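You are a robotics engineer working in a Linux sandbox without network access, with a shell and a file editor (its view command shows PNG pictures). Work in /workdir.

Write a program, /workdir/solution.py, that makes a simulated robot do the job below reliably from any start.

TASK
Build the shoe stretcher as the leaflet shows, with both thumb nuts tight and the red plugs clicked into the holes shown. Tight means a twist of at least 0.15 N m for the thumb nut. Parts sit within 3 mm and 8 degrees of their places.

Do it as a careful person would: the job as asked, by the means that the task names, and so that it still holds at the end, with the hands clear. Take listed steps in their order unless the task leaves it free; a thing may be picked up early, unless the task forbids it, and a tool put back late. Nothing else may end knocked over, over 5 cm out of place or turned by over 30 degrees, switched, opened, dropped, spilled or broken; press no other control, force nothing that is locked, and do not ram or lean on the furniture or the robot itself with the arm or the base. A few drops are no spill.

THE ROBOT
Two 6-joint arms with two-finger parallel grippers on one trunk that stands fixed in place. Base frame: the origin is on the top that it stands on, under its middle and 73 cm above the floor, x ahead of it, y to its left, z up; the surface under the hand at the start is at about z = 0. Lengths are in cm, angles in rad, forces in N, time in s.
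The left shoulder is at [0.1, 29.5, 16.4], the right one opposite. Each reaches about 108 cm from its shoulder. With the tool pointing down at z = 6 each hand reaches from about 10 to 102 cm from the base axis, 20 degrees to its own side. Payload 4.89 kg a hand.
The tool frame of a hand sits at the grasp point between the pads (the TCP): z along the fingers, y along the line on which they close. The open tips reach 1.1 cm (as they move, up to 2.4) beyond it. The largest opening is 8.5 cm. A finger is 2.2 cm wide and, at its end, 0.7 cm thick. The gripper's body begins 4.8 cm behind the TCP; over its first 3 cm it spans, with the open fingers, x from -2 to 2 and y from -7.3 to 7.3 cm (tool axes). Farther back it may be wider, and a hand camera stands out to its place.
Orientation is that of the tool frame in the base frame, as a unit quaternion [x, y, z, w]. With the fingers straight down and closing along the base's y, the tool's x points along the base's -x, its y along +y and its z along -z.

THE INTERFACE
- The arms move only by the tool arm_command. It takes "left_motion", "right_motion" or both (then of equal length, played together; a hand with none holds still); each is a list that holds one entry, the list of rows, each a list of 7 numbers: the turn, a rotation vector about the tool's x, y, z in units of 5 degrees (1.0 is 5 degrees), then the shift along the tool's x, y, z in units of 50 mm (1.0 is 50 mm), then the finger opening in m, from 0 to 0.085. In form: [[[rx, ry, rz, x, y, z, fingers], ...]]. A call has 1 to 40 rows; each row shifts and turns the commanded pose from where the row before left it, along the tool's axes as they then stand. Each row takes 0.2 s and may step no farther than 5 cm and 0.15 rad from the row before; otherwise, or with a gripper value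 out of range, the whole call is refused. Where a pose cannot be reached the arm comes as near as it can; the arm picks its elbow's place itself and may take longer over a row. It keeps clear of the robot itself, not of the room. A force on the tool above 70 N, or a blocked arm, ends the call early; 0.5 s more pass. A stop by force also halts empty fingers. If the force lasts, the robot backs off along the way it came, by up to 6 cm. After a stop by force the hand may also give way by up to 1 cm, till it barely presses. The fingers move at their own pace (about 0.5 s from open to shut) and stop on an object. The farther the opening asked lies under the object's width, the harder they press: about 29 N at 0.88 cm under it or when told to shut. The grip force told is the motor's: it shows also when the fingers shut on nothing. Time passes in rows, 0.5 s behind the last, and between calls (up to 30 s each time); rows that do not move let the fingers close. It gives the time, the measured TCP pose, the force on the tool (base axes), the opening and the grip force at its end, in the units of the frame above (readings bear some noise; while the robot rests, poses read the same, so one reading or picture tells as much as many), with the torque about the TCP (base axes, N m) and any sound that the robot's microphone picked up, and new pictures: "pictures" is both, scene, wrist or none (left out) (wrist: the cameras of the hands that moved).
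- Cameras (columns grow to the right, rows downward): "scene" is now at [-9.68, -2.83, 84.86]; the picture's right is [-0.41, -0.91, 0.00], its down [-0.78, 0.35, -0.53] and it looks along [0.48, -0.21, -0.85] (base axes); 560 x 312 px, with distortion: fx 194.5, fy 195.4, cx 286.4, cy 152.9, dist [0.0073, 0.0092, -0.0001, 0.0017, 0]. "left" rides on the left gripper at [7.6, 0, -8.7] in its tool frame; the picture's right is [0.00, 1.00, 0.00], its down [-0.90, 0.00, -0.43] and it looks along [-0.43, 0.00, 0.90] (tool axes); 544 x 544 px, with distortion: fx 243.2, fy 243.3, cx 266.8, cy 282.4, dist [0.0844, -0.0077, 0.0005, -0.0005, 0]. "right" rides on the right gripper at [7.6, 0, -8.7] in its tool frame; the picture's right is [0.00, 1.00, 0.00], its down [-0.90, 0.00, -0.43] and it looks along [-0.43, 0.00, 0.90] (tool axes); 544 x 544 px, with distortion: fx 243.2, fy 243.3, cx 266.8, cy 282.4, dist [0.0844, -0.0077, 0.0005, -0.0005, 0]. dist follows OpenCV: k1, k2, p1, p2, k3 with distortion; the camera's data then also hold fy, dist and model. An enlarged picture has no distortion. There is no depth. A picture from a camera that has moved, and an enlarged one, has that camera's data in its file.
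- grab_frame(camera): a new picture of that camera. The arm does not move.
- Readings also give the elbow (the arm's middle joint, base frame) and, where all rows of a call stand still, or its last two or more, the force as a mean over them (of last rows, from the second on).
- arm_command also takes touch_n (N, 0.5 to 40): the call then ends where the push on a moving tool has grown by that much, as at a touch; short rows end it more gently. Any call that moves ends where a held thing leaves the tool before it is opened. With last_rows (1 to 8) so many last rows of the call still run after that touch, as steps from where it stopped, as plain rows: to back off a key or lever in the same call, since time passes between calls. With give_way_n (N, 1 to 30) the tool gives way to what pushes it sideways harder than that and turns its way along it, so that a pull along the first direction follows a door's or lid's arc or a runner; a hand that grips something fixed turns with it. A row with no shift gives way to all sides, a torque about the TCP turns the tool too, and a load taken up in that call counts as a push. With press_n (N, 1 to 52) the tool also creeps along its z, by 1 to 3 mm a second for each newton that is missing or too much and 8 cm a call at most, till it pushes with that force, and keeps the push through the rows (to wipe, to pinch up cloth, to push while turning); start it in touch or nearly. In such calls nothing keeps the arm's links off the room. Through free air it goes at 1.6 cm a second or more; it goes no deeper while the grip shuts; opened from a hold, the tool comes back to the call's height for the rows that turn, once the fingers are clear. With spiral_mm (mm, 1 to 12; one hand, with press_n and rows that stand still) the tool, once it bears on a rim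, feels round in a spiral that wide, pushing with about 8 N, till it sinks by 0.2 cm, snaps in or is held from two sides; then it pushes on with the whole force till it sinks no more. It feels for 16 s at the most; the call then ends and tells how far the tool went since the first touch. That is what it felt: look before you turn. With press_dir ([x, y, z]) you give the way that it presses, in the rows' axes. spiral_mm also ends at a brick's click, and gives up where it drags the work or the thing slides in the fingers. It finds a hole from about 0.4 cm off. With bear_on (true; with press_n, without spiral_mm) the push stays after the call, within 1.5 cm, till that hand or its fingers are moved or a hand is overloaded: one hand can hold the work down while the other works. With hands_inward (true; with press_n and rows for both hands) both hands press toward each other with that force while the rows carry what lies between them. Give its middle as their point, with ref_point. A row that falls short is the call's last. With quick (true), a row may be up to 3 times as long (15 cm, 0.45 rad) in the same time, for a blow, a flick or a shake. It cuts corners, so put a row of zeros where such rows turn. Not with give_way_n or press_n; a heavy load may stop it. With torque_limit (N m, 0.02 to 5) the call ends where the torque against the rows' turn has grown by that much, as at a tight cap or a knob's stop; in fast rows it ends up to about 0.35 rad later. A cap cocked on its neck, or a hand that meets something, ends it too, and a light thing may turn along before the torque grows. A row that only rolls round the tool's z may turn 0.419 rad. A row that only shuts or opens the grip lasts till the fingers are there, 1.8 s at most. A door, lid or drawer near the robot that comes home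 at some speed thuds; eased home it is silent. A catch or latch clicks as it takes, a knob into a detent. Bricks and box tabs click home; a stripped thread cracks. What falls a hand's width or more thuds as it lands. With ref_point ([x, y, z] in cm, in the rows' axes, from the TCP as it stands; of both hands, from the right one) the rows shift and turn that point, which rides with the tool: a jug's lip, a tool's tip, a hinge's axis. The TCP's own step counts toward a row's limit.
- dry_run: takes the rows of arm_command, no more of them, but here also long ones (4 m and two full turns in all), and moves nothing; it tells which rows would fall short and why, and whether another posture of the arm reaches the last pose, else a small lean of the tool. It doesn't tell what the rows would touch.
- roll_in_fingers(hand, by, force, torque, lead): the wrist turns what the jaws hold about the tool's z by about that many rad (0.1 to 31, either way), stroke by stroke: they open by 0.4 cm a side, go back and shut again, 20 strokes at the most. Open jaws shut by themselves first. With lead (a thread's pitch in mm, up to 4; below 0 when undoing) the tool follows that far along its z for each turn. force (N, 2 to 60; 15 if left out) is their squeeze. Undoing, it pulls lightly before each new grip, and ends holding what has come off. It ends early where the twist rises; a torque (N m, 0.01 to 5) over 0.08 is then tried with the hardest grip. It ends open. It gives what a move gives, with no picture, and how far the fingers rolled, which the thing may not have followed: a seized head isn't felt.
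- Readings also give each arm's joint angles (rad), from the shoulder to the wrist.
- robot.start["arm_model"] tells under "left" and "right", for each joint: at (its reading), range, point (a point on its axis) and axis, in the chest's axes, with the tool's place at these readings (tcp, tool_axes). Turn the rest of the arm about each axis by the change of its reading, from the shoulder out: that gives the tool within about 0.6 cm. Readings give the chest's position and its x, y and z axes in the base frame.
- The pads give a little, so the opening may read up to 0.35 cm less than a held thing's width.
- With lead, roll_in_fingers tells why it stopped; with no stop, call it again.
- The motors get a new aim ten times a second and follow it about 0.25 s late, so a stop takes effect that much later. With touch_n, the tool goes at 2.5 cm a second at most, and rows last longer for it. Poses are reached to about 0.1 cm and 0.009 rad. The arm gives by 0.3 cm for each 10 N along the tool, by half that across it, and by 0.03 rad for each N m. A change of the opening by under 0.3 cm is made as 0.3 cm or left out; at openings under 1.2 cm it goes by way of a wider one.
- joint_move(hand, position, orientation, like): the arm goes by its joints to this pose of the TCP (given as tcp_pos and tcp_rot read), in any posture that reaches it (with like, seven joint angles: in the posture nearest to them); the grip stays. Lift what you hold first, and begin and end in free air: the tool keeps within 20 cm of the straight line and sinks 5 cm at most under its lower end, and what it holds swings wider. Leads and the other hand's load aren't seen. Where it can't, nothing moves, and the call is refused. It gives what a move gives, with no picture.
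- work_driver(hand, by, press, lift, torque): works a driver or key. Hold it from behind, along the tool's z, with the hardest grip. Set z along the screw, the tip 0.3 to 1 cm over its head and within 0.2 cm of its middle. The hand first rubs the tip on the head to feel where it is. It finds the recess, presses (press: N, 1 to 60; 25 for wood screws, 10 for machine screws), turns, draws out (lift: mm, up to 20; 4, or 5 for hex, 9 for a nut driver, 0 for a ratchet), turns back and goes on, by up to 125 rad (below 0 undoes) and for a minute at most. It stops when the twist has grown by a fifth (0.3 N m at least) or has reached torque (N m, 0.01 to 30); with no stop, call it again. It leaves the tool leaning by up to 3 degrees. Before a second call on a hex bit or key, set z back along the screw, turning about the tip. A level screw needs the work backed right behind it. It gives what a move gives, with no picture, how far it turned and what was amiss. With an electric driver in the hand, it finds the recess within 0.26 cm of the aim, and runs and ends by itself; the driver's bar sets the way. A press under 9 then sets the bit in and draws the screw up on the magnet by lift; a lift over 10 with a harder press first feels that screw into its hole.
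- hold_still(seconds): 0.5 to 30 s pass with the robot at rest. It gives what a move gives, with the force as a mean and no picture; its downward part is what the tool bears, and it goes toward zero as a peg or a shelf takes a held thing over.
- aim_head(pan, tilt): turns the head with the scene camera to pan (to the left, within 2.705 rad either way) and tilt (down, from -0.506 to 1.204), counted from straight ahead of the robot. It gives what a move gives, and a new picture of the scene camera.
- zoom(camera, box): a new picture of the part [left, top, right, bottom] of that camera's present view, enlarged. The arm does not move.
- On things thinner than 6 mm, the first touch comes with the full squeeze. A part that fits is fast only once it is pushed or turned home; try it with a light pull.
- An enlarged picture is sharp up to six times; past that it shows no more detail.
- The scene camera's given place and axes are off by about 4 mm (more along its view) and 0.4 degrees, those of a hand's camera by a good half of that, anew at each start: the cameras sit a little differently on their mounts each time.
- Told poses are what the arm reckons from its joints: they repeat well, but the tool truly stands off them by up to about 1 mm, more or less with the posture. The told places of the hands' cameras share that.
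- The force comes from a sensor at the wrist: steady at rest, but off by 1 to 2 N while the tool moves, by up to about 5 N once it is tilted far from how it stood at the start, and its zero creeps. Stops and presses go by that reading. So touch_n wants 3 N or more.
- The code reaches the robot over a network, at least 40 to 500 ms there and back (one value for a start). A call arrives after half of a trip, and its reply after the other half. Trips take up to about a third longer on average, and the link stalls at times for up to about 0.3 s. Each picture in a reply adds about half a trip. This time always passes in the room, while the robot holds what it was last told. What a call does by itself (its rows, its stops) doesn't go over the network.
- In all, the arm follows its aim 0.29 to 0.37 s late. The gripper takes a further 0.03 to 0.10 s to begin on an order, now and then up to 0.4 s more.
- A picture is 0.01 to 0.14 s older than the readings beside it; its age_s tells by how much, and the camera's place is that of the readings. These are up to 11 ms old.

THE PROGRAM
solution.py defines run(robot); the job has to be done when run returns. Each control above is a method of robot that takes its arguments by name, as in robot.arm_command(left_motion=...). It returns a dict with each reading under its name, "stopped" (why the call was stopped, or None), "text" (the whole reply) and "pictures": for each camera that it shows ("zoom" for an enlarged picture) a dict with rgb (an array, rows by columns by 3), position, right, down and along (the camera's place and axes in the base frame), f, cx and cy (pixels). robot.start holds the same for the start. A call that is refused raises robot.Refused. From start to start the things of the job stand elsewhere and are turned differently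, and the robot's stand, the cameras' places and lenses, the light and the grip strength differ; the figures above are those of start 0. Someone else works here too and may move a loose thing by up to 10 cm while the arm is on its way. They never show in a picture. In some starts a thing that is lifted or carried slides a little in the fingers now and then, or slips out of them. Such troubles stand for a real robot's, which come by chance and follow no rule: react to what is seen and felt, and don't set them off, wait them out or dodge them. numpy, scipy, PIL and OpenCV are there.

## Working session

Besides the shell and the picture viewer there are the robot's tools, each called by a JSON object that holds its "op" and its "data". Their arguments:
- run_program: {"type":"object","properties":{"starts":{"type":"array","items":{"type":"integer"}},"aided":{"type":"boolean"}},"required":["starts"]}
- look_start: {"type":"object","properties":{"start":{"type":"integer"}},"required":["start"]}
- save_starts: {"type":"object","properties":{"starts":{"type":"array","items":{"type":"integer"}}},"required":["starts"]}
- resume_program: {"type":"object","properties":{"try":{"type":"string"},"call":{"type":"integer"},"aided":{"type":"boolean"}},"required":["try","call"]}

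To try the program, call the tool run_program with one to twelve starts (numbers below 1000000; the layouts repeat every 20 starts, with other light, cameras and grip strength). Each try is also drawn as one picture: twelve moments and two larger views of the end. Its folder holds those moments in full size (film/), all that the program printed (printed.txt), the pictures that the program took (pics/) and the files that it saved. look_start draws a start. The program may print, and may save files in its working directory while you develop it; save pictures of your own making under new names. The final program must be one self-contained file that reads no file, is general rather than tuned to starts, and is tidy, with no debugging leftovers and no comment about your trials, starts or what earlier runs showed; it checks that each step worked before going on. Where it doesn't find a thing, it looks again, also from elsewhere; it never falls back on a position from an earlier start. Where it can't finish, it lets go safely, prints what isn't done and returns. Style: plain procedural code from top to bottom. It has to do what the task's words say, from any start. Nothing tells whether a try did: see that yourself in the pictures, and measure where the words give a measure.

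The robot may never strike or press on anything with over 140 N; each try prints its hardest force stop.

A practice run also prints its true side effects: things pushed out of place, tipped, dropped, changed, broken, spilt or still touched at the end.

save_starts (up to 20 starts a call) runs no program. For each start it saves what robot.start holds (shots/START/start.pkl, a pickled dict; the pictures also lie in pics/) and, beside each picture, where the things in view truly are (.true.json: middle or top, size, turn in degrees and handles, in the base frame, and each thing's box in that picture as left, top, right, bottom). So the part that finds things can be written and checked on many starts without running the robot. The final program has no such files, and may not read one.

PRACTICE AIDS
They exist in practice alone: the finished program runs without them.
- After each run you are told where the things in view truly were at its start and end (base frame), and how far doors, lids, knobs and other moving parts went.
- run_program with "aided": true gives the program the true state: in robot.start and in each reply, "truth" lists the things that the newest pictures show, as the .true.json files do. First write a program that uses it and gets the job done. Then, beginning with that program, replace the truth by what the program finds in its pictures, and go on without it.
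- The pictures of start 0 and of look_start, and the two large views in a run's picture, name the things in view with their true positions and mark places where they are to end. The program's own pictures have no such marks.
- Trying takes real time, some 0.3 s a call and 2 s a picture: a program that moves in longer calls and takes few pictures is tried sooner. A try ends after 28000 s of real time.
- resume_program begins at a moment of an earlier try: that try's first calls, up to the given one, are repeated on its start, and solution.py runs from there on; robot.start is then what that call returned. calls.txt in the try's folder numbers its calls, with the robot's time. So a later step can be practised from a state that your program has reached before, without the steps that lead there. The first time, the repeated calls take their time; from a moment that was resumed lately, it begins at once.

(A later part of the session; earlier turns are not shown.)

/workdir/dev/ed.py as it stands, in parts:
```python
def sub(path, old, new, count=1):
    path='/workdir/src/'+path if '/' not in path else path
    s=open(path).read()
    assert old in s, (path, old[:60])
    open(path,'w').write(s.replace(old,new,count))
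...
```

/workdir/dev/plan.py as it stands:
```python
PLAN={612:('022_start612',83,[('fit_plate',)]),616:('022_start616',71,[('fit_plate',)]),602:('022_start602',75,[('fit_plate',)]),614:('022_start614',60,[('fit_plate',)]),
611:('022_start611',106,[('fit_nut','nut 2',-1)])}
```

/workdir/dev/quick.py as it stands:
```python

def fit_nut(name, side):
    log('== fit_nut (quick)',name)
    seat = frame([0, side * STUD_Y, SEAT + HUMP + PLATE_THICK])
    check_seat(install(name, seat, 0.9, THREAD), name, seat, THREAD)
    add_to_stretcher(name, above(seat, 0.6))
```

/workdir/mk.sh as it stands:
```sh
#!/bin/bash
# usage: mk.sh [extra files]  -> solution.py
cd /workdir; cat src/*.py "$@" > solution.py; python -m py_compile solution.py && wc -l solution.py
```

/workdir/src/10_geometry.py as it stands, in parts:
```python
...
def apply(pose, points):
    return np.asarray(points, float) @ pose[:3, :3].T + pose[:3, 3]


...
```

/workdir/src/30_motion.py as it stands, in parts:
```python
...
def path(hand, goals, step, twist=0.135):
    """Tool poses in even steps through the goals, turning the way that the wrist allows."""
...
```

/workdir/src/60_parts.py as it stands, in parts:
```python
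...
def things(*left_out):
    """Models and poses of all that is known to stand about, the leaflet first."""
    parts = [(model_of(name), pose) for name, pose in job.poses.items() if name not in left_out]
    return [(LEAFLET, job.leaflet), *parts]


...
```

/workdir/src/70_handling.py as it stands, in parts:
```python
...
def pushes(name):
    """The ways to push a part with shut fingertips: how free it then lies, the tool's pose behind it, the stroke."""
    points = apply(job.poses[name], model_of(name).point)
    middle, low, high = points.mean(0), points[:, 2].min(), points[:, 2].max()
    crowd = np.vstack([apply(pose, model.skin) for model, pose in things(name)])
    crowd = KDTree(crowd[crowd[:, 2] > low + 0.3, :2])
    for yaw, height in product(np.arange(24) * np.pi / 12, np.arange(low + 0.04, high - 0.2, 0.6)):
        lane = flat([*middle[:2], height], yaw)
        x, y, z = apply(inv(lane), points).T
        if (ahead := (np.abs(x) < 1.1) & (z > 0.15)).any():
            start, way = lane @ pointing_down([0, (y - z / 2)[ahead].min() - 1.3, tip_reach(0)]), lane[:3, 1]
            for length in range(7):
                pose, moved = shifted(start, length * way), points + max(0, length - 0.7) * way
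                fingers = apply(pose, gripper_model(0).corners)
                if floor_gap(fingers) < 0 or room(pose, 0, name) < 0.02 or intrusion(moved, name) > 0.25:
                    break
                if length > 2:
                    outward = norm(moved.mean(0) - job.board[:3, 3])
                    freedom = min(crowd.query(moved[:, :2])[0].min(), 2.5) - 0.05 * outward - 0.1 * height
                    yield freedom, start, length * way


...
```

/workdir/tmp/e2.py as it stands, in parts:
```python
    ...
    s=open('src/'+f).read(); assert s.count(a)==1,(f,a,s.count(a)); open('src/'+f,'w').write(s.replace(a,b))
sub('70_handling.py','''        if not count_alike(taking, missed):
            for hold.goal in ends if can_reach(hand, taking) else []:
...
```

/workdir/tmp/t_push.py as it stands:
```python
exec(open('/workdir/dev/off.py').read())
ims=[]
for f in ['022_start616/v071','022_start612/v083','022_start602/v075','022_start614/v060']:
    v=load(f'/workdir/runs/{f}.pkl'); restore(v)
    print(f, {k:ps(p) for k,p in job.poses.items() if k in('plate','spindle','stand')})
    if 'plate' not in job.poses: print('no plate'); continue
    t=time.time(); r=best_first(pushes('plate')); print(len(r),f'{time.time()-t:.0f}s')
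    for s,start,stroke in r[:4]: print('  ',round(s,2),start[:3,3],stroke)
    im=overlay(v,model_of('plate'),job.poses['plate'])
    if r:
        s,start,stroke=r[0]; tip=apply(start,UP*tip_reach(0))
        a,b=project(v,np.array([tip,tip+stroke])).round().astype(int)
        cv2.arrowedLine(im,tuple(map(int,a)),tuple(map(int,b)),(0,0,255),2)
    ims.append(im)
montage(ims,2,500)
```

```bash
cd /workdir && python - <<'E'
import sys; sys.path.insert(0,'dev')
from ed import *
sub('70_handling.py','''    crowd = np.vstack([apply(pose, model.skin) for model, pose in things(name)])
''','''    crowd = np.vstack([apply(pose, model.skin) for model, pose in things(name)[1:]])
''')
E
OMP_NUM_THREADS=1 python tmp/t_push.py
```

```text
022_start616/v071 {'stand': '[42.55  7.06  1.  ] yaw 90.2 lean [0. 0.]', 'spindle': '[28.44 -4.    1.  ] yaw -88.8 lean [-0.  0.]', 'plate': '[42.4  4.2  1. ] yaw 90.3 lean [ 0. -0.]'}
10 0s
   -0.4 [46.93  5.42  3.45] [-5.8  -1.55  0.  ]
   -0.4 [47.15  4.2   3.45] [-6.  0.  0.]
   -0.45 [47.15  4.2   3.45] [-3.  0.  0.]
   -0.45 [46.93  5.42  3.45] [-3.86 -1.04  0.  ]
022_start612/v083 {'stand': '[42.45  7.02  1.  ] yaw 90.3 lean [0. 0.]', 'spindle': '[28.28 -6.91  1.  ] yaw -89.0 lean [-0. -0.]', 'plate': '[ 33.88 -12.06   2.77] yaw 117.5 lean [-1.3 35.2]'}
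40 2s
   1.75 [ 30.85 -15.19   6.45] [4.24 4.24 0.  ]
   1.68 [ 30.13 -14.28   6.45] [5.2 3.  0. ]
   1.63 [ 29.8  -13.18   6.45] [4.83 1.29 0.  ]
   1.62 [ 29.8  -13.18   6.45] [5.8  1.55 0.  ]
022_start602/v075 {'stand': '[37.46 -2.95  1.  ] yaw 89.7 lean [0. 0.]', 'spindle': '[ 25.45 -12.38   1.  ] yaw -95.7 lean [-0. -0.]', 'plate': '[ 26.11 -18.33   3.99] yaw 85.8 lean [-0. -0.]'}
7 0s
   0.14 [ 30.86 -18.33   6.44] [-6.  0.  0.]
   -0.01 [ 30.86 -18.33   6.44] [-5.  0.  0.]
   -0.05 [ 30.86 -18.33   6.44] [-4.  0.  0.]
   -0.09 [ 30.86 -18.33   6.44] [-3.  0.  0.]
022_start614/v060 {'spindle': '[ 24.19 -15.22   1.  ] yaw -88.7 lean [-0.  0.]', 'stand': '[37.52 -3.01  1.  ] yaw 89.8 lean [0. 0.]', 'plate': '[37.11 -4.77  1.48] yaw 90.2 lean [19.8 -0. ]'}
11 1s
   -0.59 [41.1  -7.13  3.45] [-2.6  1.5  0. ]
   -0.59 [41.83 -6.09  3.45] [-2.9   0.78  0.  ]
   -0.65 [41.53 -6.01  4.05] [-2.9   0.78  0.  ]
   -0.69 [37.91 -7.8   3.45] [-0.78  2.9   0.  ]
```

View /workdir/tmp/a.png

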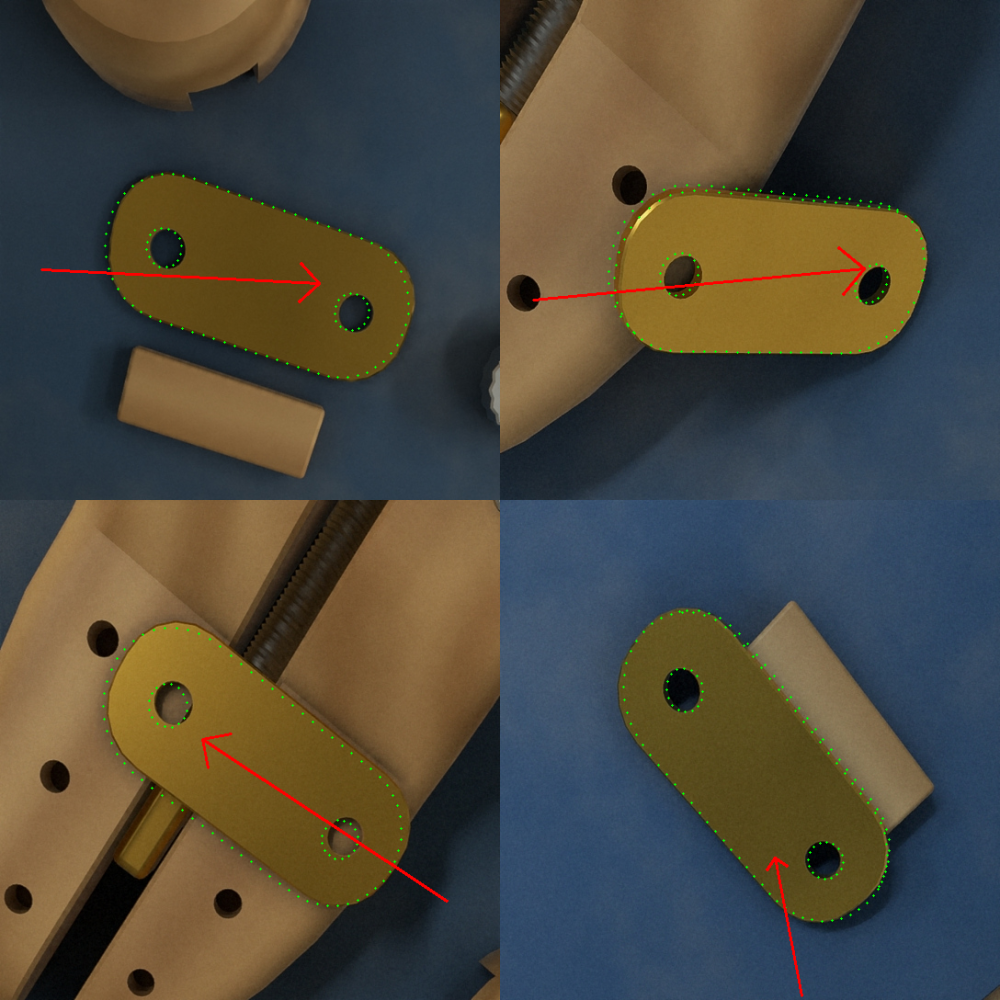

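```bash
cd /workdir && ./mk.sh dev/debug.py dev/quick.py dev/resume.py dev/plan.py
```

```text
2001 solution.py
```

{"op": "save_starts", "data": {"starts": [611]}}

```text
shots/611: start.pkl, pics/000_scene.true.json, pics/000_right.true.json, pics/000_left.true.json
```

{"op": "resume_program", "data": {"try": "022_start616", "call": 255, "aided": true}}

```text
start 616: the program ran to its end; ended at 767 s after 151 calls; force stops 0; side effects: none; picture: runs/028_start616/film.png
truly, at the start (base frame, cm): stretcher spindle middle [23.8, -2.4, 4.0], turned 71.0 degrees; left wooden toe half middle [29.8, 25.9, 3.1], turned -86.0 degrees; right wooden toe half middle [28.4, -34.6, 3.1], turned -120.0 degrees; brass hinge plate middle [42.5, 7.0, 1.9], turned -90.0 degrees; wooden heel block middle [45.6, -0.7, 3.1], turned -53.0 degrees; thumb nut middle [36.1, 4.3, 1.7], turned 92.0 degrees; thumb nut middle [44.7, 26.0, 1.7], turned -89.0 degrees; red bunion plug middle [40.5, -24.4, 3.0], turned -90.0 degrees; red bunion plug middle [40.5, -29.0, 3.0], turned -90.0 degrees; red bunion plug middle [40.5, -33.6, 3.0], turned -90.0 degrees; stretcher leaflet middle [61.2, -3.5, 13.3], turned -89.0 degrees; drilled plug block middle [40.5, -29.0, 1.9], turned -90.0 degrees; blue work board middle [34.5, -3.0, 0.9], turned -90.0 degrees
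truly, at the end (base frame, cm): stretcher spindle middle [28.4, 0.5, 4.0], turned -89.0 degrees; left wooden toe half middle [31.1, -9.8, 3.5], turned -89.0 degrees; right wooden toe half middle [26.1, -9.8, 3.5], turned -90.0 degrees; brass hinge plate middle [28.5, -4.0, 5.8], turned 91.0 degrees; wooden heel block middle [45.6, -0.7, 3.1], turned -53.0 degrees; thumb nut middle [32.6, 4.4, 1.7], turned 108.0 degrees; thumb nut middle [44.7, 26.0, 1.7], turned -89.0 degrees; red bunion plug middle [40.5, -24.4, 3.0], turned -90.0 degrees; red bunion plug middle [40.5, -29.0, 3.0], turned -90.0 degrees; red bunion plug middle [40.5, -33.6, 3.0], turned -90.0 degrees; blue work board middle [34.5, -3.0, 0.9], turned -90.0 degrees; drilled plug block middle [40.5, -29.0, 1.9], turned -90.0 degrees; stretcher leaflet middle [61.2, -3.5, 13.3], turned -89.0 degrees
resumed steps done
```

```bash
cd /workdir && ls runs | tail -4 && grep -v "dry " runs/028_start616/log.txt | cut -c1-210 | grep -v "^   #" | head -70; grep -n "leant\|pushed" runs/028_start616/log.txt | head
```

```text
024_start611
025_start616
026_start612
028_start616
== fit_plate [4s]
== take left plate [4s]
== inspect left plate [4s]
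  jdg001 v[1] plate q 0.93 [42.42  4.18  1.  ] yaw 90.4 lean [ 0. -0.] | moved [-0.02 -0.02 -0.  ] [-0. -0.  0.] | true-fit [-0.02  0.02  0.05] yaw 90.0 tilt 180
   choose_hold fitting_holds left plate at [42.42  4.18  1.  ] yaw 90.4 lean [ 0. -0.] 2 goals (0s) -> None
== take right plate [13s]
== inspect right plate [13s]
  jdg002 v[2] plate q 0.91 [42.31  4.21  1.  ] yaw 90.3 lean [0. 0.] | moved [0.02 0.11 0.  ] [ 0. -0. -0.] | true-fit [ 0.09 -0.01  0.05] yaw 90.0 tilt 180
   choose_hold fitting_holds right plate at [42.31  4.21  1.  ] yaw 90.3 lean [0. 0.] 2 goals (0s) -> None
== lay_out plate False [22s]
   choose_hold all_holds left plate at [42.31  4.21  1.  ] yaw 90.3 lean [0. 0.] 48 goals (0s) -> None
   choose_hold all_holds right plate at [42.31  4.21  1.  ] yaw 90.3 lean [0. 0.] 48 goals (0s) -> None
   choose_hold odd_holds left plate at [42.31  4.21  1.  ] yaw 90.3 lean [0. 0.] 48 goals (0s) -> None
   choose_hold odd_holds right plate at [42.31  4.21  1.  ] yaw 90.3 lean [0. 0.] 48 goals (0s) -> None
== push_clear plate [28s]
== find plate [50s]
  jdg003 v[4] spindle q 0.52 [28.5  -4.03  1.01] yaw -88.8 lean [-0.3  0.7] | moved [0.02 0.06 0.01] [-0.7 -0.3  0. ] | true-fit [-0.04  0.01  0.06] yaw -89.0 tilt 0
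  jdg004 v[6] spindle q 0.55 [28.46 -4.01  1.03] yaw -88.9 lean [-0.5  1.3] | moved [ 0.   -0.07  0.03] [-1.3 -0.5 -0.1] | true-fit [-0.04 -0.01  0.06] yaw -89.0 tilt 0
  search v[3, 5] plate (1s): 0.73 [41.63  4.21  0.99] yaw 89.5 lean [-0.1 -0.2] ; 0.73 [41.63  4.21  0.99] yaw 89.5 lean [-0.1 -0.2] ; 0.69 [41.63  4.21  1.  ] yaw 89.5 lean [-0.3 -0.1]  | true-fit [-0.03 -0.01
  best005 v[3, 5] plate q 0.73 [41.63  4.21  0.99] yaw 89.5 lean [-0.1 -0.2] | moved [-0.  0.  0.] [-0.  0.  0.] | true-fit [-0.03 -0.01  0.06] yaw 89.0 tilt 180
  search v[7, 8, 9] plate (3s): 0.79 [41.67  4.22  0.96] yaw 89.4 lean [-0.3 -0.2] ; 0.79 [41.67  4.22  0.96] yaw 89.4 lean [-0.3 -0.2] ; 0.32 [41.49  5.07  0.94] yaw 114.2 lean [-4.3 -1.3]  | true-fit [-0.07 -
  best006 v[7, 8, 9] plate q 0.79 [41.67  4.22  0.96] yaw 89.4 lean [-0.3 -0.2] | moved [ 0.  0. -0.] [ 0.  0. -0.] | true-fit [-0.07 -0.03  0.09] yaw 89.0 tilt 180
== take left plate [78s]
== inspect left plate [78s]
  jdg007 v[10] plate q 0.93 [41.66  4.23  1.  ] yaw 89.4 lean [ 0. -0.] | moved [ 0.01  0.   -0.  ] [-0. -0. -0.] | true-fit [-0.06 -0.03  0.05] yaw 89.0 tilt 180
   choose_hold fitting_holds left plate at [41.66  4.23  1.  ] yaw 89.4 lean [ 0. -0.] 2 goals (0s) -> None
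== take right plate [84s]
== inspect right plate [84s]
  jdg008 v[11] plate q 0.90 [41.53  4.23  1.  ] yaw 89.4 lean [0. 0.] | moved [-0.01  0.13  0.  ] [ 0. -0. -0.] | true-fit [ 0.07 -0.03  0.05] yaw 89.0 tilt 180
   choose_hold fitting_holds right plate at [41.53  4.23  1.  ] yaw 89.4 lean [-0. -0.] 2 goals (0s) -> None
== lay_out plate True [93s]
   choose_hold all_holds left plate at [41.53  4.23  1.  ] yaw 89.4 lean [-0. -0.] 48 goals (2s) -> tool [38.82  4.23  3.64] yaw -0.0 lean [ -0.  -45.8] FLIP w 2.9 open 4.7 goal tool [35.17 23.    3.64] yaw 180
   choose_hold fitting_holds left plate at [ 27.45 -29.     1.  ] yaw 89.4 lean [ 0. -0.] 2 goals (1s) -> tool [ 27.45 -29.     3.43] yaw 179.4 lean [ 0. -0.] FLIP w 2.8 open 4.6 goal tool [28.44 -4.    8.01] y
   choose_hold fitting_holds left plate at [ 27.45 -29.     1.  ] yaw 134.4 lean [ 0. -0.] 2 goals (1s) -> tool [ 27.45 -29.     3.43] yaw 44.4 lean [ 0. -0.] FLIP w 2.8 open 4.6 goal tool [28.44 -4.    8.01] y
   choose_hold fitting_holds left plate at [ 27.45 -29.     1.  ] yaw 179.4 lean [0. 0.] 2 goals (1s) -> tool [ 27.45 -29.     3.43] yaw 89.4 lean [0. 0.] FLIP w 2.8 open 4.6 goal tool [28.44 -4.    8.01] yaw -
   choose_hold fitting_holds left plate at [ 27.45 -29.     1.  ] yaw -135.6 lean [0. 0.] 2 goals (1s) -> tool [ 27.45 -29.     3.43] yaw 134.4 lean [0. 0.] FLIP w 2.8 open 4.6 goal tool [28.44 -4.    8.01] yaw
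   choose_hold fitting_holds left plate at [ 27.45 -29.     1.  ] yaw -90.6 lean [-0.  0.] 2 goals (1s) -> tool [ 27.45 -29.     3.43] yaw 179.4 lean [-0.  0.] FLIP w 2.8 open 4.6 goal tool [28.44 -4.    8.01] 
   choose_hold fitting_holds left plate at [ 27.45 -29.     1.  ] yaw -45.6 lean [-0.  0.] 2 goals (1s) -> tool [ 27.45 -29.     3.43] yaw 44.4 lean [-0. -0.] FLIP w 2.8 open 4.6 goal tool [28.44 -4.    8.01] y
   choose_hold fitting_holds left plate at [ 27.45 -29.     1.  ] yaw -0.6 lean [-0. -0.] 2 goals (1s) -> tool [ 27.45 -29.     3.43] yaw 89.4 lean [-0. -0.] FLIP w 2.8 open 4.6 goal tool [28.44 -4.    8.01] ya
   choose_hold fitting_holds left plate at [ 27.45 -29.     1.  ] yaw 44.4 lean [-0. -0.] 2 goals (1s) -> tool [ 27.45 -29.     3.43] yaw 134.4 lean [-0. -0.] FLIP w 2.8 open 4.6 goal tool [28.44 -4.    8.01] y
   choose_hold fitting_holds left plate at [32.45 23.    1.  ] yaw 89.4 lean [ 0. -0.] 2 goals (1s) -> tool [32.45 23.    3.43] yaw 179.4 lean [ 0. -0.] FLIP w 2.8 open 4.6 goal tool [28.44 -4.    8.01] yaw -17
   choose_hold fitting_holds left plate at [32.45 23.    1.  ] yaw 134.4 lean [ 0. -0.] 2 goals (1s) -> tool [32.45 23.    3.43] yaw -135.6 lean [0. 0.] FLIP w 2.8 open 4.6 goal tool [28.44 -4.    8.01] yaw -17
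== take left plate [107s]
== inspect left plate [107s]
  jdg009 v[12] plate q 0.92 [41.65  4.2   1.  ] yaw 89.4 lean [0. 0.] | moved [-0.02 -0.12 -0.  ] [ 0. -0.  0.] | true-fit [-0.05 -0.    0.05] yaw 89.0 tilt 180
   choose_hold all_holds left plate at [41.65  4.2   1.  ] yaw 89.4 lean [-0. -0.] 10 goals (0s) -> None
== take left plate [113s]
== inspect left plate [113s]
  jdg010 v[13] plate q 0.92 [41.66  4.22  1.  ] yaw 89.4 lean [ 0. -0.] | moved [ 0.01 -0.01 -0.  ] [-0. -0. -0.] | true-fit [-0.06 -0.02  0.05] yaw 89.0 tilt 180
   choose_hold all_holds left plate at [41.66  4.22  1.  ] yaw 89.4 lean [ 0. -0.] 48 goals (0s) -> None
   choose_hold all_holds right plate at [41.53  4.23  1.  ] yaw 89.4 lean [-0. -0.] 48 goals (0s) -> None
   choose_hold odd_holds left plate at [41.53  4.23  1.  ] yaw 89.4 lean [-0. -0.] 48 goals (2s) -> tool [38.82  4.23  3.64] yaw -0.0 lean [ -0.  -45.8] FLIP w 2.9 open 4.7 goal tool [35.17 23.    3.64] yaw 180
   choose_hold fitting_holds left plate at [ 27.45 -29.     1.  ] yaw 89.4 lean [-0. -0.] 2 goals (1s) -> tool [ 27.45 -29.     3.43] yaw 179.4 lean [-0. -0.] FLIP w 2.8 open 4.6 goal tool [28.44 -4.    8.01] y
   choose_hold fitting_holds left plate at [ 27.45 -29.     1.  ] yaw 134.4 lean [-0. -0.] 2 goals (1s) -> tool [ 27.45 -29.     3.43] yaw 44.4 lean [-0. -0.] FLIP w 2.8 open 4.6 goal tool [28.44 -4.    8.01] y
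   choose_hold fitting_holds left plate at [ 27.45 -29.     1.  ] yaw 179.4 lean [ 0. -0.] 2 goals (1s) -> tool [ 27.45 -29.     3.43] yaw 89.4 lean [ 0. -0.] FLIP w 2.8 open 4.6 goal tool [28.44 -4.    8.01] y
   choose_hold fitting_holds left plate at [ 27.45 -29.     1.  ] yaw -135.6 lean [ 0. -0.] 2 goals (1s) -> tool [ 27.45 -29.     3.43] yaw 134.4 lean [ 0. -0.] FLIP w 2.8 open 4.6 goal tool [28.44 -4.    8.01]
   choose_hold fitting_holds left plate at [ 27.45 -29.     1.  ] yaw -90.6 lean [0. 0.] 2 goals (1s) -> tool [ 27.45 -29.     3.43] yaw 179.4 lean [0. 0.] FLIP w 2.8 open 4.6 goal tool [28.44 -4.    8.01] yaw 
   choose_hold fitting_holds left plate at [ 27.45 -29.     1.  ] yaw -45.6 lean [0. 0.] 2 goals (1s) -> tool [ 27.45 -29.     3.43] yaw 44.4 lean [0. 0.] FLIP w 2.8 open 4.6 goal tool [28.44 -4.    8.01] yaw -
   choose_hold fitting_holds left plate at [ 27.45 -29.     1.  ] yaw -0.6 lean [-0.  0.] 2 goals (1s) -> tool [ 27.45 -29.     3.43] yaw 89.4 lean [-0.  0.] FLIP w 2.8 open 4.6 goal tool [28.44 -4.    8.01] ya
   choose_hold fitting_holds left plate at [ 27.45 -29.     1.  ] yaw 44.4 lean [-0.  0.] 2 goals (1s) -> tool [ 27.45 -29.     3.43] yaw 134.4 lean [-0.  0.] FLIP w 2.8 open 4.6 goal tool [28.44 -4.    8.01] y
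   choose_hold fitting_holds left plate at [32.45 23.    1.  ] yaw 89.4 lean [-0. -0.] 2 goals (1s) -> tool [32.45 23.    3.43] yaw 179.4 lean [-0. -0.] FLIP w 2.8 open 4.6 goal tool [28.44 -4.    8.01] yaw -17
   choose_hold fitting_holds left plate at [32.45 23.    1.  ] yaw 134.4 lean [-0. -0.] 2 goals (1s) -> tool [32.45 23.    3.43] yaw -135.6 lean [-0. -0.] FLIP w 2.8 open 4.6 goal tool [28.44 -4.    8.01] yaw -
== take left plate [128s]
== inspect left plate [128s]
  jdg011 v[14] plate q 0.92 [41.64  4.24  1.  ] yaw 89.4 lean [ 0. -0.] | moved [ 0.02  0.02 -0.  ] [-0. -0.  0.] | true-fit [-0.04 -0.04  0.05] yaw 89.0 tilt 180
   choose_hold odd_holds left plate at [41.64  4.24  1.  ] yaw 89.4 lean [ 0. -0.] 10 goals (0s) -> None
== take left plate [132s]
== inspect left plate [132s]
  jdg012 v[15] plate q 0.93 [41.66  4.24  1.  ] yaw 89.4 lean [ 0. -0.] | moved [-0.   -0.02 -0.  ] [-0. -0.  0.] | true-fit [-0.06 -0.04  0.05] yaw 89.0 tilt 180
   choose_hold odd_holds left plate at [41.66  4.24  1.  ] yaw 89.4 lean [-0.  0.] 48 goals (0s) -> None
```

```bash
cd /workdir && grep -v "dry " runs/028_start616/log.txt | grep -A12 "== push_clear" | cut -c1-230; echo; grep "^==\|PRINT" runs/028_start616/log.txt | tail -22
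```

```text
== push_clear plate [28s]
   #11 t566 L 18  [47.11  4.3  12.3 ] y-90.2 F[-0.05, -0.81, -0.06] T[0.11, -0.07, -0.01] w0.0 g28.5 
   #12 t571 L 19 {'touch_n': 8} [47.12  4.21  4.32] y-90.1 F[-0.09, -0.64, 0.07] T[0.08, 0.01, 0.0] w0.0 g28.0 
   #13 t574 L 8 {'touch_n': 4} [47.11  4.23  3.49] y-90.1 F[-0.1, 0.18, 0.5] T[-0.06, 0.01, -0.01] w0.0 g28.6 
   #14 t576 L 22 {'touch_n': 10} [45.54  4.13  3.55] y-90.1 F[-0.1, -0.6, -0.5] T[0.07, -0.03, -0.01] w0.0 g28.1 stopped in row 8 (left hand): TOUCH
   #15 t579 L 8  [45.59  4.16 12.2 ] y-90.1 F[-0.32, -0.02, -0.14] T[0.05, -0.03, 0.0] w0.0 g28.8 
== find plate [50s]
   #17 t584 L 16  [44.   10.23 22.07] y0.0 F[0.1, -0.4, 0.59] T[0.08, 0.03, -0.04] w6.04 g0.1 
  jdg003 v[4] spindle q 0.52 [28.5  -4.03  1.01] yaw -88.8 lean [-0.3  0.7] | moved [0.02 0.06 0.01] [-0.7 -0.3  0. ] | true-fit [-0.04  0.01  0.06] yaw -89.0 tilt 0
   #21 t588 L 8  [44.02 -1.83 21.93] y0.0 F[0.02, -0.19, 0.74] T[-0.02, -0.04, 0.01] w6.04 g0.1 
  jdg004 v[6] spindle q 0.55 [28.46 -4.01  1.03] yaw -88.9 lean [-0.5  1.3] | moved [ 0.   -0.07  0.03] [-1.3 -0.5 -0.1] | true-fit [-0.04 -0.01  0.06] yaw -89.0 tilt 0
  search v[3, 5] plate (1s): 0.73 [41.63  4.21  0.99] yaw 89.5 lean [-0.1 -0.2] ; 0.73 [41.63  4.21  0.99] yaw 89.5 lean [-0.1 -0.2] ; 0.69 [41.63  4.21  1.  ] yaw 89.5 lean [-0.3 -0.1]  | true-fit [-0.03 -0.01  0.06] yaw 89.0 til
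  best005 v[3, 5] plate q 0.73 [41.63  4.21  0.99] yaw 89.5 lean [-0.1 -0.2] | moved [-0.  0.  0.] [-0.  0.  0.] | true-fit [-0.03 -0.01  0.06] yaw 89.0 tilt 180
--
== push_clear plate [136s]
   #97 t666 L 18  [40.74 17.88 63.07] y0.1 F[-0.66, 0.21, 0.4] T[0.0, 0.05, -0.01] w6.04 g0.1 
   #99 t672 L 18  [46.45  4.1  12.38] y-90.2 F[0.22, -0.04, 0.14] T[-0.05, -0.01, 0.01] w0.0 g27.9 
   #100 t677 L 19 {'touch_n': 8} [46.5   4.26  4.25] y-90.2 F[-0.21, -0.21, 0.53] T[0.02, -0.04, -0.01] w0.0 g28.4 
   #101 t679 L 8 {'touch_n': 4} [46.45  4.26  3.46] y-90.2 F[-0.2, 0.4, 0.63] T[-0.05, -0.02, -0.01] w0.0 g27.9 
   #102 t685 L 22 {'touch_n': 10} [40.45  4.25  3.4 ] y-90.2 F[0.43, -0.55, -0.04] T[0.1, -0.01, 0.0] w0.0 g27.9 
   #103 t687 L 8  [40.46  4.24 12.27] y-90.2 F[-0.21, -0.24, 0.04] T[0.08, -0.02, 0.0] w0.0 g28.1 
== find plate [178s]
   #105 t692 L 16  [43.94 10.2  22.03] y0.4 F[-0.2, 0.01, 0.78] T[0.01, -0.06, -0.01] w6.04 g0.1 
  search v[16] nut 2 (0s): 0.58 [32.49  4.31  0.49] yaw -1.2 lean [ 0.5 -0.3] ; 0.17 [31.27 -2.72  1.02] yaw -0.2 lean [-0.1 -0.1] ; 0.12 [32.07 -2.76  1.  ] yaw -0.0 lean [-0.1 -0. ]  | true-fit [0.11 0.1  0.51] yaw 108.0 tilt 0
  search v[17] nut 2 (0s): 0.68 [32.59  4.4   0.83] yaw 1.5 lean [0.2 0. ]  | true-fit [0.01 0.01 0.17] yaw 108.0 tilt 0
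  jdg013 v[18] spindle q 0.53 [28.5  -4.02  1.01] yaw -88.9 lean [-0.3  0.8] | moved [ 0.03 -0.03  0.01] [-0.8 -0.3  0. ] | true-fit [-0.05  0.    0.06] yaw -89.0 tilt 0
   #110 t698 L 7  [43.96 -1.77 21.98] y-0.2 F[-0.02, -0.32, 1.0] T[-0.03, -0.01, 0.01] w6.04 g0.0 

== find plate [50s]
== take left plate [78s]
== inspect left plate [78s]
== take right plate [84s]
== inspect right plate [84s]
== lay_out plate True [93s]
== take left plate [107s]
== inspect left plate [107s]
== take left plate [113s]
== inspect left plate [113s]
== take left plate [128s]
== inspect left plate [128s]
== take left plate [132s]
== inspect left plate [132s]
== push_clear plate [136s]
== find plate [178s]
== take left plate [211s]
== inspect left plate [211s]
== put_on left spindle [256s]
== sight_seat left spindle [257s]
== check_seat left plate [322s]
PRINT resumed steps done
```

{"op": "resume_program", "data": {"try": "022_start612", "call": 287, "aided": true}}

```text
start 612: the program ran to its end; ended at 624 s after 60 calls; force stops 0; side effects: none; picture: runs/029_start612/film.png
truly, at the start (base frame, cm): stretcher spindle middle [27.3, -11.6, 4.0], turned 87.0 degrees; left wooden toe half middle [29.8, 25.9, 3.1], turned -86.0 degrees; right wooden toe half middle [29.5, -35.2, 3.1], turned -84.0 degrees; brass hinge plate middle [42.5, 7.0, 1.9], turned -90.0 degrees; wooden heel block middle [45.1, -2.3, 3.1], turned -73.0 degrees; thumb nut middle [35.5, -2.2, 1.7], turned -67.0 degrees; thumb nut middle [45.8, 30.0, 1.7], turned -165.0 degrees; red bunion plug middle [40.5, -24.4, 3.0], turned -90.0 degrees; red bunion plug middle [40.5, -29.0, 3.0], turned -90.0 degrees; red bunion plug middle [40.5, -33.6, 3.0], turned -90.0 degrees; stretcher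 leaflet middle [60.5, -3.0, 13.3], turned -90.0 degrees; drilled plug block middle [40.5, -29.0, 1.9], turned -90.0 degrees; blue work board middle [34.5, -3.0, 0.9], turned -90.0 degrees
truly, at the end (base frame, cm): stretcher spindle middle [28.3, -2.4, 4.0], turned -89.0 degrees; left wooden toe half middle [30.9, -12.6, 3.5], turned -89.0 degrees; right wooden toe half middle [25.9, -12.8, 3.5], turned -90.0 degrees; brass hinge plate middle [28.4, -6.8, 5.8], turned -89.0 degrees; wooden heel block middle [45.1, -2.3, 3.1], turned -73.0 degrees; thumb nut middle [35.5, -2.2, 1.7], turned -67.0 degrees; thumb nut middle [45.8, 30.0, 1.7], turned -165.0 degrees; red bunion plug middle [40.5, -24.4, 3.0], turned -90.0 degrees; red bunion plug middle [40.5, -29.0, 3.0], turned -90.0 degrees; red bunion plug middle [40.5, -33.6, 3.0], turned -90.0 degrees; blue work board middle [34.5, -3.0, 0.9], turned -90.0 degrees; drilled plug block middle [40.5, -29.0, 1.9], turned -90.0 degrees; stretcher leaflet middle [60.5, -3.0, 13.3], turned -90.0 degrees
resumed steps done
```

{"op": "resume_program", "data": {"try": "022_start611", "call": 387, "aided": true}}

```text
start 611: the program ran to its end; ended at 1266 s after 201 calls; force stops 0; side effects: none; picture: runs/030_start611/film.png
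truly, at the start (base frame, cm): stretcher spindle middle [28.6, 1.5, 4.0], turned -90.0 degrees; left wooden toe half middle [29.2, 27.9, 3.1], turned -86.0 degrees; right wooden toe half middle [26.8, -28.6, 3.1], turned -60.0 degrees; brass hinge plate middle [42.0, 9.1, 1.9], turned -90.0 degrees; wooden heel block middle [39.9, -2.3, 3.1], turned -33.0 degrees; thumb nut middle [35.5, 12.6, 1.7], turned -3.0 degrees; thumb nut middle [19.4, 28.2, 1.7], turned -118.0 degrees; red bunion plug middle [40.3, -22.3, 3.0], turned -90.0 degrees; red bunion plug middle [40.3, -26.9, 3.0], turned -90.0 degrees; red bunion plug middle [40.3, -31.5, 3.0], turned -90.0 degrees; stretcher leaflet middle [60.5, -3.0, 13.3], turned -90.0 degrees; drilled plug block middle [40.3, -26.9, 1.9], turned -90.0 degrees; blue work board middle [34.1, -1.0, 0.9], turned -90.0 degrees
truly, at the end (base frame, cm): stretcher spindle middle [27.4, 1.0, 4.0], turned -73.0 degrees; left wooden toe half middle [32.8, -8.2, 3.5], turned -72.0 degrees; right wooden toe half middle [28.1, -9.6, 3.5], turned -73.0 degrees; brass hinge plate middle [28.7, -3.4, 5.8], turned -73.0 degrees; wooden heel block middle [39.9, -2.3, 3.1], turned -33.0 degrees; thumb nut middle [30.8, -2.7, 7.2], turned -36.0 degrees; thumb nut middle [26.7, -4.0, 7.2], turned 100.0 degrees; red bunion plug middle [40.3, -22.3, 3.0], turned -90.0 degrees; red bunion plug middle [40.3, -26.9, 3.0], turned -90.0 degrees; red bunion plug middle [40.3, -31.5, 3.0], turned -90.0 degrees; blue work board middle [34.1, -1.0, 0.9], turned -90.0 degrees; drilled plug block middle [40.3, -26.9, 1.9], turned -90.0 degrees; stretcher leaflet middle [60.5, -3.0, 13.3], turned -90.0 degrees
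resumed steps done
```

```bash
cd /workdir && for r in 029_start612 030_start611; do echo "## $r"; grep "^==\|PRINT" runs/$r/log.txt | cut -c1-100 | tr '\n' ';'; echo; grep -c "leant on" runs/$r/log.txt; done; grep -v "dry " runs/030_start611/log.txt | grep -i "leant\|stopped" | cut -c1-260 | head -20
```

```text
## 029_start612
== fit_plate [4s];== take right plate [4s];== inspect right plate [4s];== take left plate [13s];== inspect left plate [13s];== lay_out plate False [21s];== push_clear plate [29s];== find plate [58s];== take right plate [84s];== inspect right plate [84s];== put_on right spindle [116s];== sight_seat right spindle [117s];== check_seat right plate [160s];PRINT resumed steps done;
0
## 030_start611
== fit_nut (quick) nut 2;== take right nut 2 [851s];== inspect right nut 2 [851s];== take left nut 2 [859s];== inspect left nut 2 [859s];== lay_out nut 2 False [866s];== take right nut 2 [880s];== inspect right nut 2 [880s];== set_down right [910s];== find nut 2 [939s];== take right nut 2 [962s];== inspect right nut 2 [962s];== take left nut 2 [967s];== inspect left nut 2 [967s];== lay_out nut 2 True [974s];== take right nut 2 [991s];== inspect right nut 2 [991s];== set_down right [1021s];== find nut 2 [1050s];== take right nut 2 [1084s];== inspect right nut 2 [1084s];== take left nut 2 [1094s];== inspect left nut 2 [1094s];== lay_out nut 2 True [1101s];== take right nut 2 [1120s];== inspect right nut 2 [1120s];== set_down right [1144s];== find nut 2 [1181s];== take left nut 2 [1206s];== inspect left nut 2 [1206s];== put_on left spindle [1230s];== sight_seat left spindle [1232s];== check_seat left nut 2 [1279s];PRINT resumed steps done;
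0
   #29 t916 R 24 {'touch_n': 4} [ 27.35 -27.15   3.47] y-0.2 F[-1.5, 0.0, 2.8] T[-0.01, -0.01, 0.0] w2.13 g38.9 stopped in row 21 (right hand): TOUCH
   #30 t918 R 6 {'touch_n': 4} [ 27.34 -27.15   3.47] y-0.2 F[-0.2, -0.3, 0.2] T[0.03, 0.02, 0.0] w2.13 g38.7 stopped in row 3 (right hand): TOUCH
   #72 t1004 R 6 {'touch_n': 4} [ 28.6  -27.07   3.37] y4.6 F[-0.3, -0.8, 2.3] T[0.04, -0.26, -0.05] w4.1 g0.1 stopped in row 3 (right hand): TOUCH
   #79 t1030 R 23 {'touch_n': 4} [ 25.74 -25.79   3.52] y-40.5 F[1.8, 2.5, -1.4] T[-0.3, -0.09, -0.23] w2.13 g33.9 stopped in row 21 (right hand): TOUCH
   #80 t1032 R 5 {'touch_n': 4} [ 25.74 -25.79   3.51] y-40.5 F[1.6, 2.6, -1.6] T[-0.28, -0.11, -0.21] w2.13 g34.1 stopped in row 3 (right hand): TOUCH
   #148 t1164 R 26 {'touch_n': 4} [35.57 24.86  3.52] y6.0 F[0.6, 1.4, -2.0] T[-0.08, -0.27, -0.09] w2.13 g35.2 stopped in row 22 (right hand): TOUCH
   #149 t1166 R 8 {'touch_n': 4} [35.57 24.86  3.52] y6.0 F[0.6, 1.4, -1.8] T[-0.06, -0.28, -0.07] w2.13 g35.4 stopped in row 4 (right hand): TOUCH
   #197 t1260 L 12 {'touch_n': 4} [26.8  -3.93  9.5 ] y-12.7 F[0.0, -0.9, 0.1] T[0.12, 0.01, 0.02] w2.13 g35.4 stopped in row 7 (left hand): TOUCH
   #198 t1262 L 7 {'touch_n': 4} [26.8  -3.93  9.5 ] y-12.7 F[0.1, -0.9, 0.1] T[0.11, 0.03, 0.03] w2.13 g35.6 stopped in row 3 (left hand): TOUCH
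```

{"op": "resume_program", "data": {"try": "022_start602", "call": 267, "aided": true}}

```text
start 602: the program ran to its end; ended at 685 s after 151 calls; force stops 0; side effects: none; picture: runs/031_start602/film.png
truly, at the start (base frame, cm): stretcher spindle middle [18.3, -11.7, 4.0], turned 135.0 degrees; left wooden toe half middle [24.8, 15.9, 3.1], turned -86.0 degrees; right wooden toe half middle [22.2, -35.1, 3.1], turned -141.0 degrees; brass hinge plate middle [37.5, -3.0, 1.9], turned -90.0 degrees; wooden heel block middle [35.3, -20.1, 3.1], turned -5.0 degrees; thumb nut middle [34.2, 2.1, 1.7], turned -69.0 degrees; thumb nut middle [15.0, 14.4, 1.7], turned -25.0 degrees; red bunion plug middle [35.5, -34.4, 3.0], turned -90.0 degrees; red bunion plug middle [35.5, -39.0, 3.0], turned -90.0 degrees; red bunion plug middle [35.5, -43.6, 3.0], turned -90.0 degrees; stretcher leaflet middle [55.8, -14.7, 13.3], turned -90.0 degrees; blue work board middle [29.5, -13.0, 0.9], turned -90.0 degrees
truly, at the end (base frame, cm): stretcher spindle middle [26.0, -7.9, 4.0], turned -96.0 degrees; left wooden toe half middle [27.3, -18.3, 3.5], turned -96.0 degrees; right wooden toe half middle [22.5, -17.9, 3.5], turned -96.0 degrees; brass hinge plate middle [25.6, -12.4, 5.8], turned -96.0 degrees; wooden heel block middle [35.3, -20.1, 3.1], turned -5.0 degrees; thumb nut middle [34.2, 2.1, 1.7], turned -69.0 degrees; thumb nut middle [15.0, 14.4, 1.7], turned -25.0 degrees; red bunion plug middle [35.5, -34.4, 3.0], turned -90.0 degrees; red bunion plug middle [35.5, -39.0, 3.0], turned -90.0 degrees; red bunion plug middle [35.5, -43.6, 3.0], turned -90.0 degrees; blue work board middle [29.5, -13.0, 0.9], turned -90.0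 degrees; stretcher leaflet middle [55.8, -14.7, 13.3], turned -90.0 degrees; drilled plug block middle [35.5, -39.0, 1.9], turned -90.0 degrees
resumed steps done
```

{"op": "resume_program", "data": {"try": "022_start614", "call": 212, "aided": true}}

```text
start 614: the program ran to its end; ended at 578 s after 107 calls; force stops 1, the hardest at 70 N; side effects: none; picture: runs/032_start614/film.png
truly, at the start (base frame, cm): stretcher spindle middle [24.0, -10.5, 4.0], turned -90.0 degrees; left wooden toe half middle [24.8, 15.9, 3.1], turned -86.0 degrees; right wooden toe half middle [20.4, -37.8, 3.1], turned 73.0 degrees; brass hinge plate middle [37.5, -3.0, 1.9], turned -90.0 degrees; wooden heel block middle [35.8, -26.0, 3.1], turned 103.0 degrees; thumb nut middle [31.6, -15.9, 1.7], turned -44.0 degrees; thumb nut middle [37.7, 10.5, 1.7], turned 52.0 degrees; red bunion plug middle [35.5, -34.4, 3.0], turned -90.0 degrees; red bunion plug middle [35.5, -39.0, 3.0], turned -90.0 degrees; red bunion plug middle [35.5, -43.6, 3.0], turned -90.0 degrees; stretcher leaflet middle [55.8, -15.0, 13.3], turned -90.0 degrees; drilled plug block middle [35.5, -39.0, 1.9], turned -90.0 degrees; blue work board middle [29.5, -13.0, 0.9], turned -90.0 degrees
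truly, at the end (base frame, cm): stretcher spindle middle [24.0, -10.6, 4.0], turned -89.0 degrees; left wooden toe half middle [26.7, -20.9, 3.5], turned -89.0 degrees; right wooden toe half middle [21.7, -21.0, 3.5], turned -90.0 degrees; brass hinge plate middle [24.1, -15.1, 5.8], turned 91.0 degrees; wooden heel block middle [35.8, -26.0, 3.1], turned 103.0 degrees; thumb nut middle [31.6, -15.9, 1.7], turned -44.0 degrees; thumb nut middle [37.7, 10.5, 1.7], turned 52.0 degrees; red bunion plug middle [35.5, -34.4, 3.0], turned -90.0 degrees; red bunion plug middle [35.5, -39.0, 3.0], turned -90.0 degrees; red bunion plug middle [35.5, -43.6, 3.0], turned -90.0 degrees; blue work board middle [29.5, -13.0, 0.9], turned -90.0 degrees; drilled plug block middle [35.5, -39.0, 1.9], turned -90.0 degrees; stretcher leaflet middle [55.8, -15.0, 13.3], turned -90.0 degrees
resumed steps done
```

```bash
cd /workdir && for r in 031_start602 032_start614; do echo "## $r"; grep "^==\|PRINT" runs/$r/log.txt | cut -c1-100 | tr '\n' ';'; echo; grep -c "leant on" runs/$r/log.txt; done; grep -v "dry " runs/032_start614/log.txt | head -24 | cut -c1-300; grep -n "70 N\|above" runs/032_start614/log.txt | cut -c1-300
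```

```text
## 031_start602
== fit_plate [359s];== take right plate [359s];== inspect right plate [359s];== take left plate [365s];== inspect left plate [365s];== lay_out plate False [371s];== push_clear plate [382s];== find plate [412s];== take right plate [463s];== inspect right plate [463s];== take left plate [480s];== inspect left plate [480s];== lay_out plate True [486s];== take right plate [495s];== inspect right plate [495s];== set_down right [512s];== find plate [544s];== take left plate [562s];== inspect left plate [562s];== put_on left spindle [586s];== sight_seat left spindle [586s];== check_seat left plate [636s];PRINT resumed steps done;
0
## 032_start614
== fit_plate [301s];== take right plate [301s];== inspect right plate [301s];== take left plate [307s];== inspect left plate [307s];== lay_out plate False [313s];== push_clear plate [316s];== find plate [337s];== take right plate [357s];== inspect right plate [357s];== take left plate [362s];== inspect left plate [362s];== lay_out plate True [368s];== take right plate [374s];== inspect right plate [374s];== set_down right [396s];== find plate [433s];== take left plate [455s];== inspect left plate [455s];== put_on left spindle [483s];== sight_seat left spindle [484s];== check_seat left plate [520s];PRINT resumed steps done;
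0
== fit_plate [301s]
== take right plate [301s]
== inspect right plate [301s]
   #1 t374 L 19  [41.05 18.   63.  ] y0.1 F[-0.73, -1.03, 1.62] T[0.2, -0.04, 0.0] w6.05 g0.0 
      > stops so far: 1, the hardest at 70 N
   #3 t379 R 18  [43.6  -0.7  13.88] y33.8 F[-0.7, -0.08, -0.74] T[0.07, -0.22, -0.01] w1.6 g0.0 
      > stops so far: 1, the hardest at 70 N
  jdg001 v[1] plate q 0.80 [37.11 -4.72  1.48] yaw 90.2 lean [19.8 -0.1] | moved [ 0.04  0.   -0.01] [-0.  0.  0.] | true-fit [-0.01 -0.02 -0.02] yaw -90.0 tilt 17
   choose_hold fitting_holds right plate at [37.11 -4.72  1.48] yaw 90.2 lean [19.8 -0.1] 2 goals (0s) -> None
== take left plate [307s]
== inspect left plate [307s]
   #5 t384 R 18  [ 40.88 -18.05  63.04] y-0.0 F[-1.7, -0.18, 0.32] T[-0.05, -0.21, -0.01] w1.6 g0.1 
      > stops so far: 1, the hardest at 70 N
   #7 t389 L 19  [ 42.68 -10.03  14.02] y-42.7 F[0.43, -1.78, 0.9] T[0.17, 0.06, 0.01] w6.05 g0.1 
      > stops so far: 1, the hardest at 70 N
  jdg002 v[2] plate q 0.85 [37.04 -4.82  1.48] yaw 90.4 lean [20.  0.] | moved [-0.09  0.07  0.03] [ 0.1 -0.2  0.1] | true-fit [ 0.06  0.07 -0.02] yaw -90.0 tilt 17
   choose_hold fitting_holds left plate at [37.04 -4.82  1.48] yaw 90.4 lean [20.  0.] 2 goals (0s) -> None
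== lay_out plate False [313s]
   #9 t394 L 19  [41.02 17.9  63.04] y0.1 F[-0.79, -0.65, 1.78] T[0.15, -0.05, -0.01] w6.05 g0.1 
      > stops so far: 1, the hardest at 70 N
   choose_hold all_holds right plate at [37.04 -4.82  1.48] yaw 90.4 lean [20.  0.] 48 goals (0s) -> None
   choose_hold all_holds left plate at [37.04 -4.82  1.48] yaw 90.4 lean [20.  0.] 48 goals (0s) -> None
   choose_hold odd_holds right plate at [37.04 -4.82  1.48] yaw 90.4 lean [20.  0.] 48 goals (0s) -> None
   choose_hold odd_holds left plate at [37.04 -4.82  1.48] yaw 90.4 lean [20.  0.] 48 goals (0s) -> None
5:      > stops so far: 1, the hardest at 70 N
7:      > stops so far: 1, the hardest at 70 N
13:      > stops so far: 1, the hardest at 70 N
15:      > stops so far: 1, the hardest at 70 N
20:      > stops so far: 1, the hardest at 70 N
27:      > stops so far: 1, the hardest at 70 N
29:      > stops so far: 1, the hardest at 70 N
31:      > stops so far: 1, the hardest at 70 N
33:      > stops so far: 1, the hardest at 70 N
35:      > stops so far: 1, the hardest at 70 N
38:      > stops so far: 1, the hardest at 70 N
41:      > stops so far: 1, the hardest at 70 N
46:      > stops so far: 1, the hardest at 70 N
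48:      > stops so far: 1, the hardest at 70 N
50:      > stops so far: 1, the hardest at 70 N
56:      > stops so far: 1, the hardest at 70 N
62:      > stops so far: 1, the hardest at 70 N
64:      > stops so far: 1, the hardest at 70 N
69:      > stops so far: 1, the hardest at 70 N
100:      > stops so far: 1, the hardest at 70 N
104:      > stops so far: 1, the hardest at 70 N
106:      > stops so far: 1, the hardest at 70 N
110:      > stops so far: 1, the hardest at 70 N
112:      > stops so far: 1, the hardest at 70 N
114:      > stops so far: 1, the hardest at 70 N
116:      > stops so far: 1, the hardest at 70 N
118:      > stops so far: 1, the hardest at 70 N
123:      > stops so far: 1, the hardest at 70 N
125:      > stops so far: 1, the hardest at 70 N
127:      > stops so far: 1, the hardest at 70 N
129:      > stops so far: 1, the hardest at 70 N
131:      > stops so far: 1, the hardest at 70 N
133:      > stops so far: 1, the hardest at 70 N
136:      > stops so far: 1, the hardest at 70 N
138:      > stops so far: 1, the hardest at 70 N
140:      > stops so far: 1, the hardest at 70 N
145:      > stops so far: 1, the hardest at 70 N
147:      > stops so far: 1, the hardest at 70 N
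149:      > stops so far: 1, the hardest at 70 N
155:      > stops so far: 1, the hardest at 70 N
159:      > stops so far: 1, the hardest at 70 N
161:      > stops so far: 1, the hardest at 70 N
165:      > stops so far: 1, the hardest at 70 N
167:      > stops so far: 1, the hardest at 70 N
169:      > stops so far: 1, the hardest at 70 N
171:      > stops so far: 1, the hardest at 70 N
173:      > stops so far: 1, the hardest at 70 N
175:      > stops so far: 1, the hardest at 70 N
181:      > stops so far: 1, the hardest at 70 N
186:      > stops so far: 1, the hardest at 70 N
189:      > stops so far: 1, the hardest at 70 N
192:      > stops so far: 1, the hardest at 70 N
194:      > stops so far: 1, the hardest at 70 N
196:      > stops so far: 1, the hardest at 70 N
198:      > stops so far: 1, the hardest at 70 N
```

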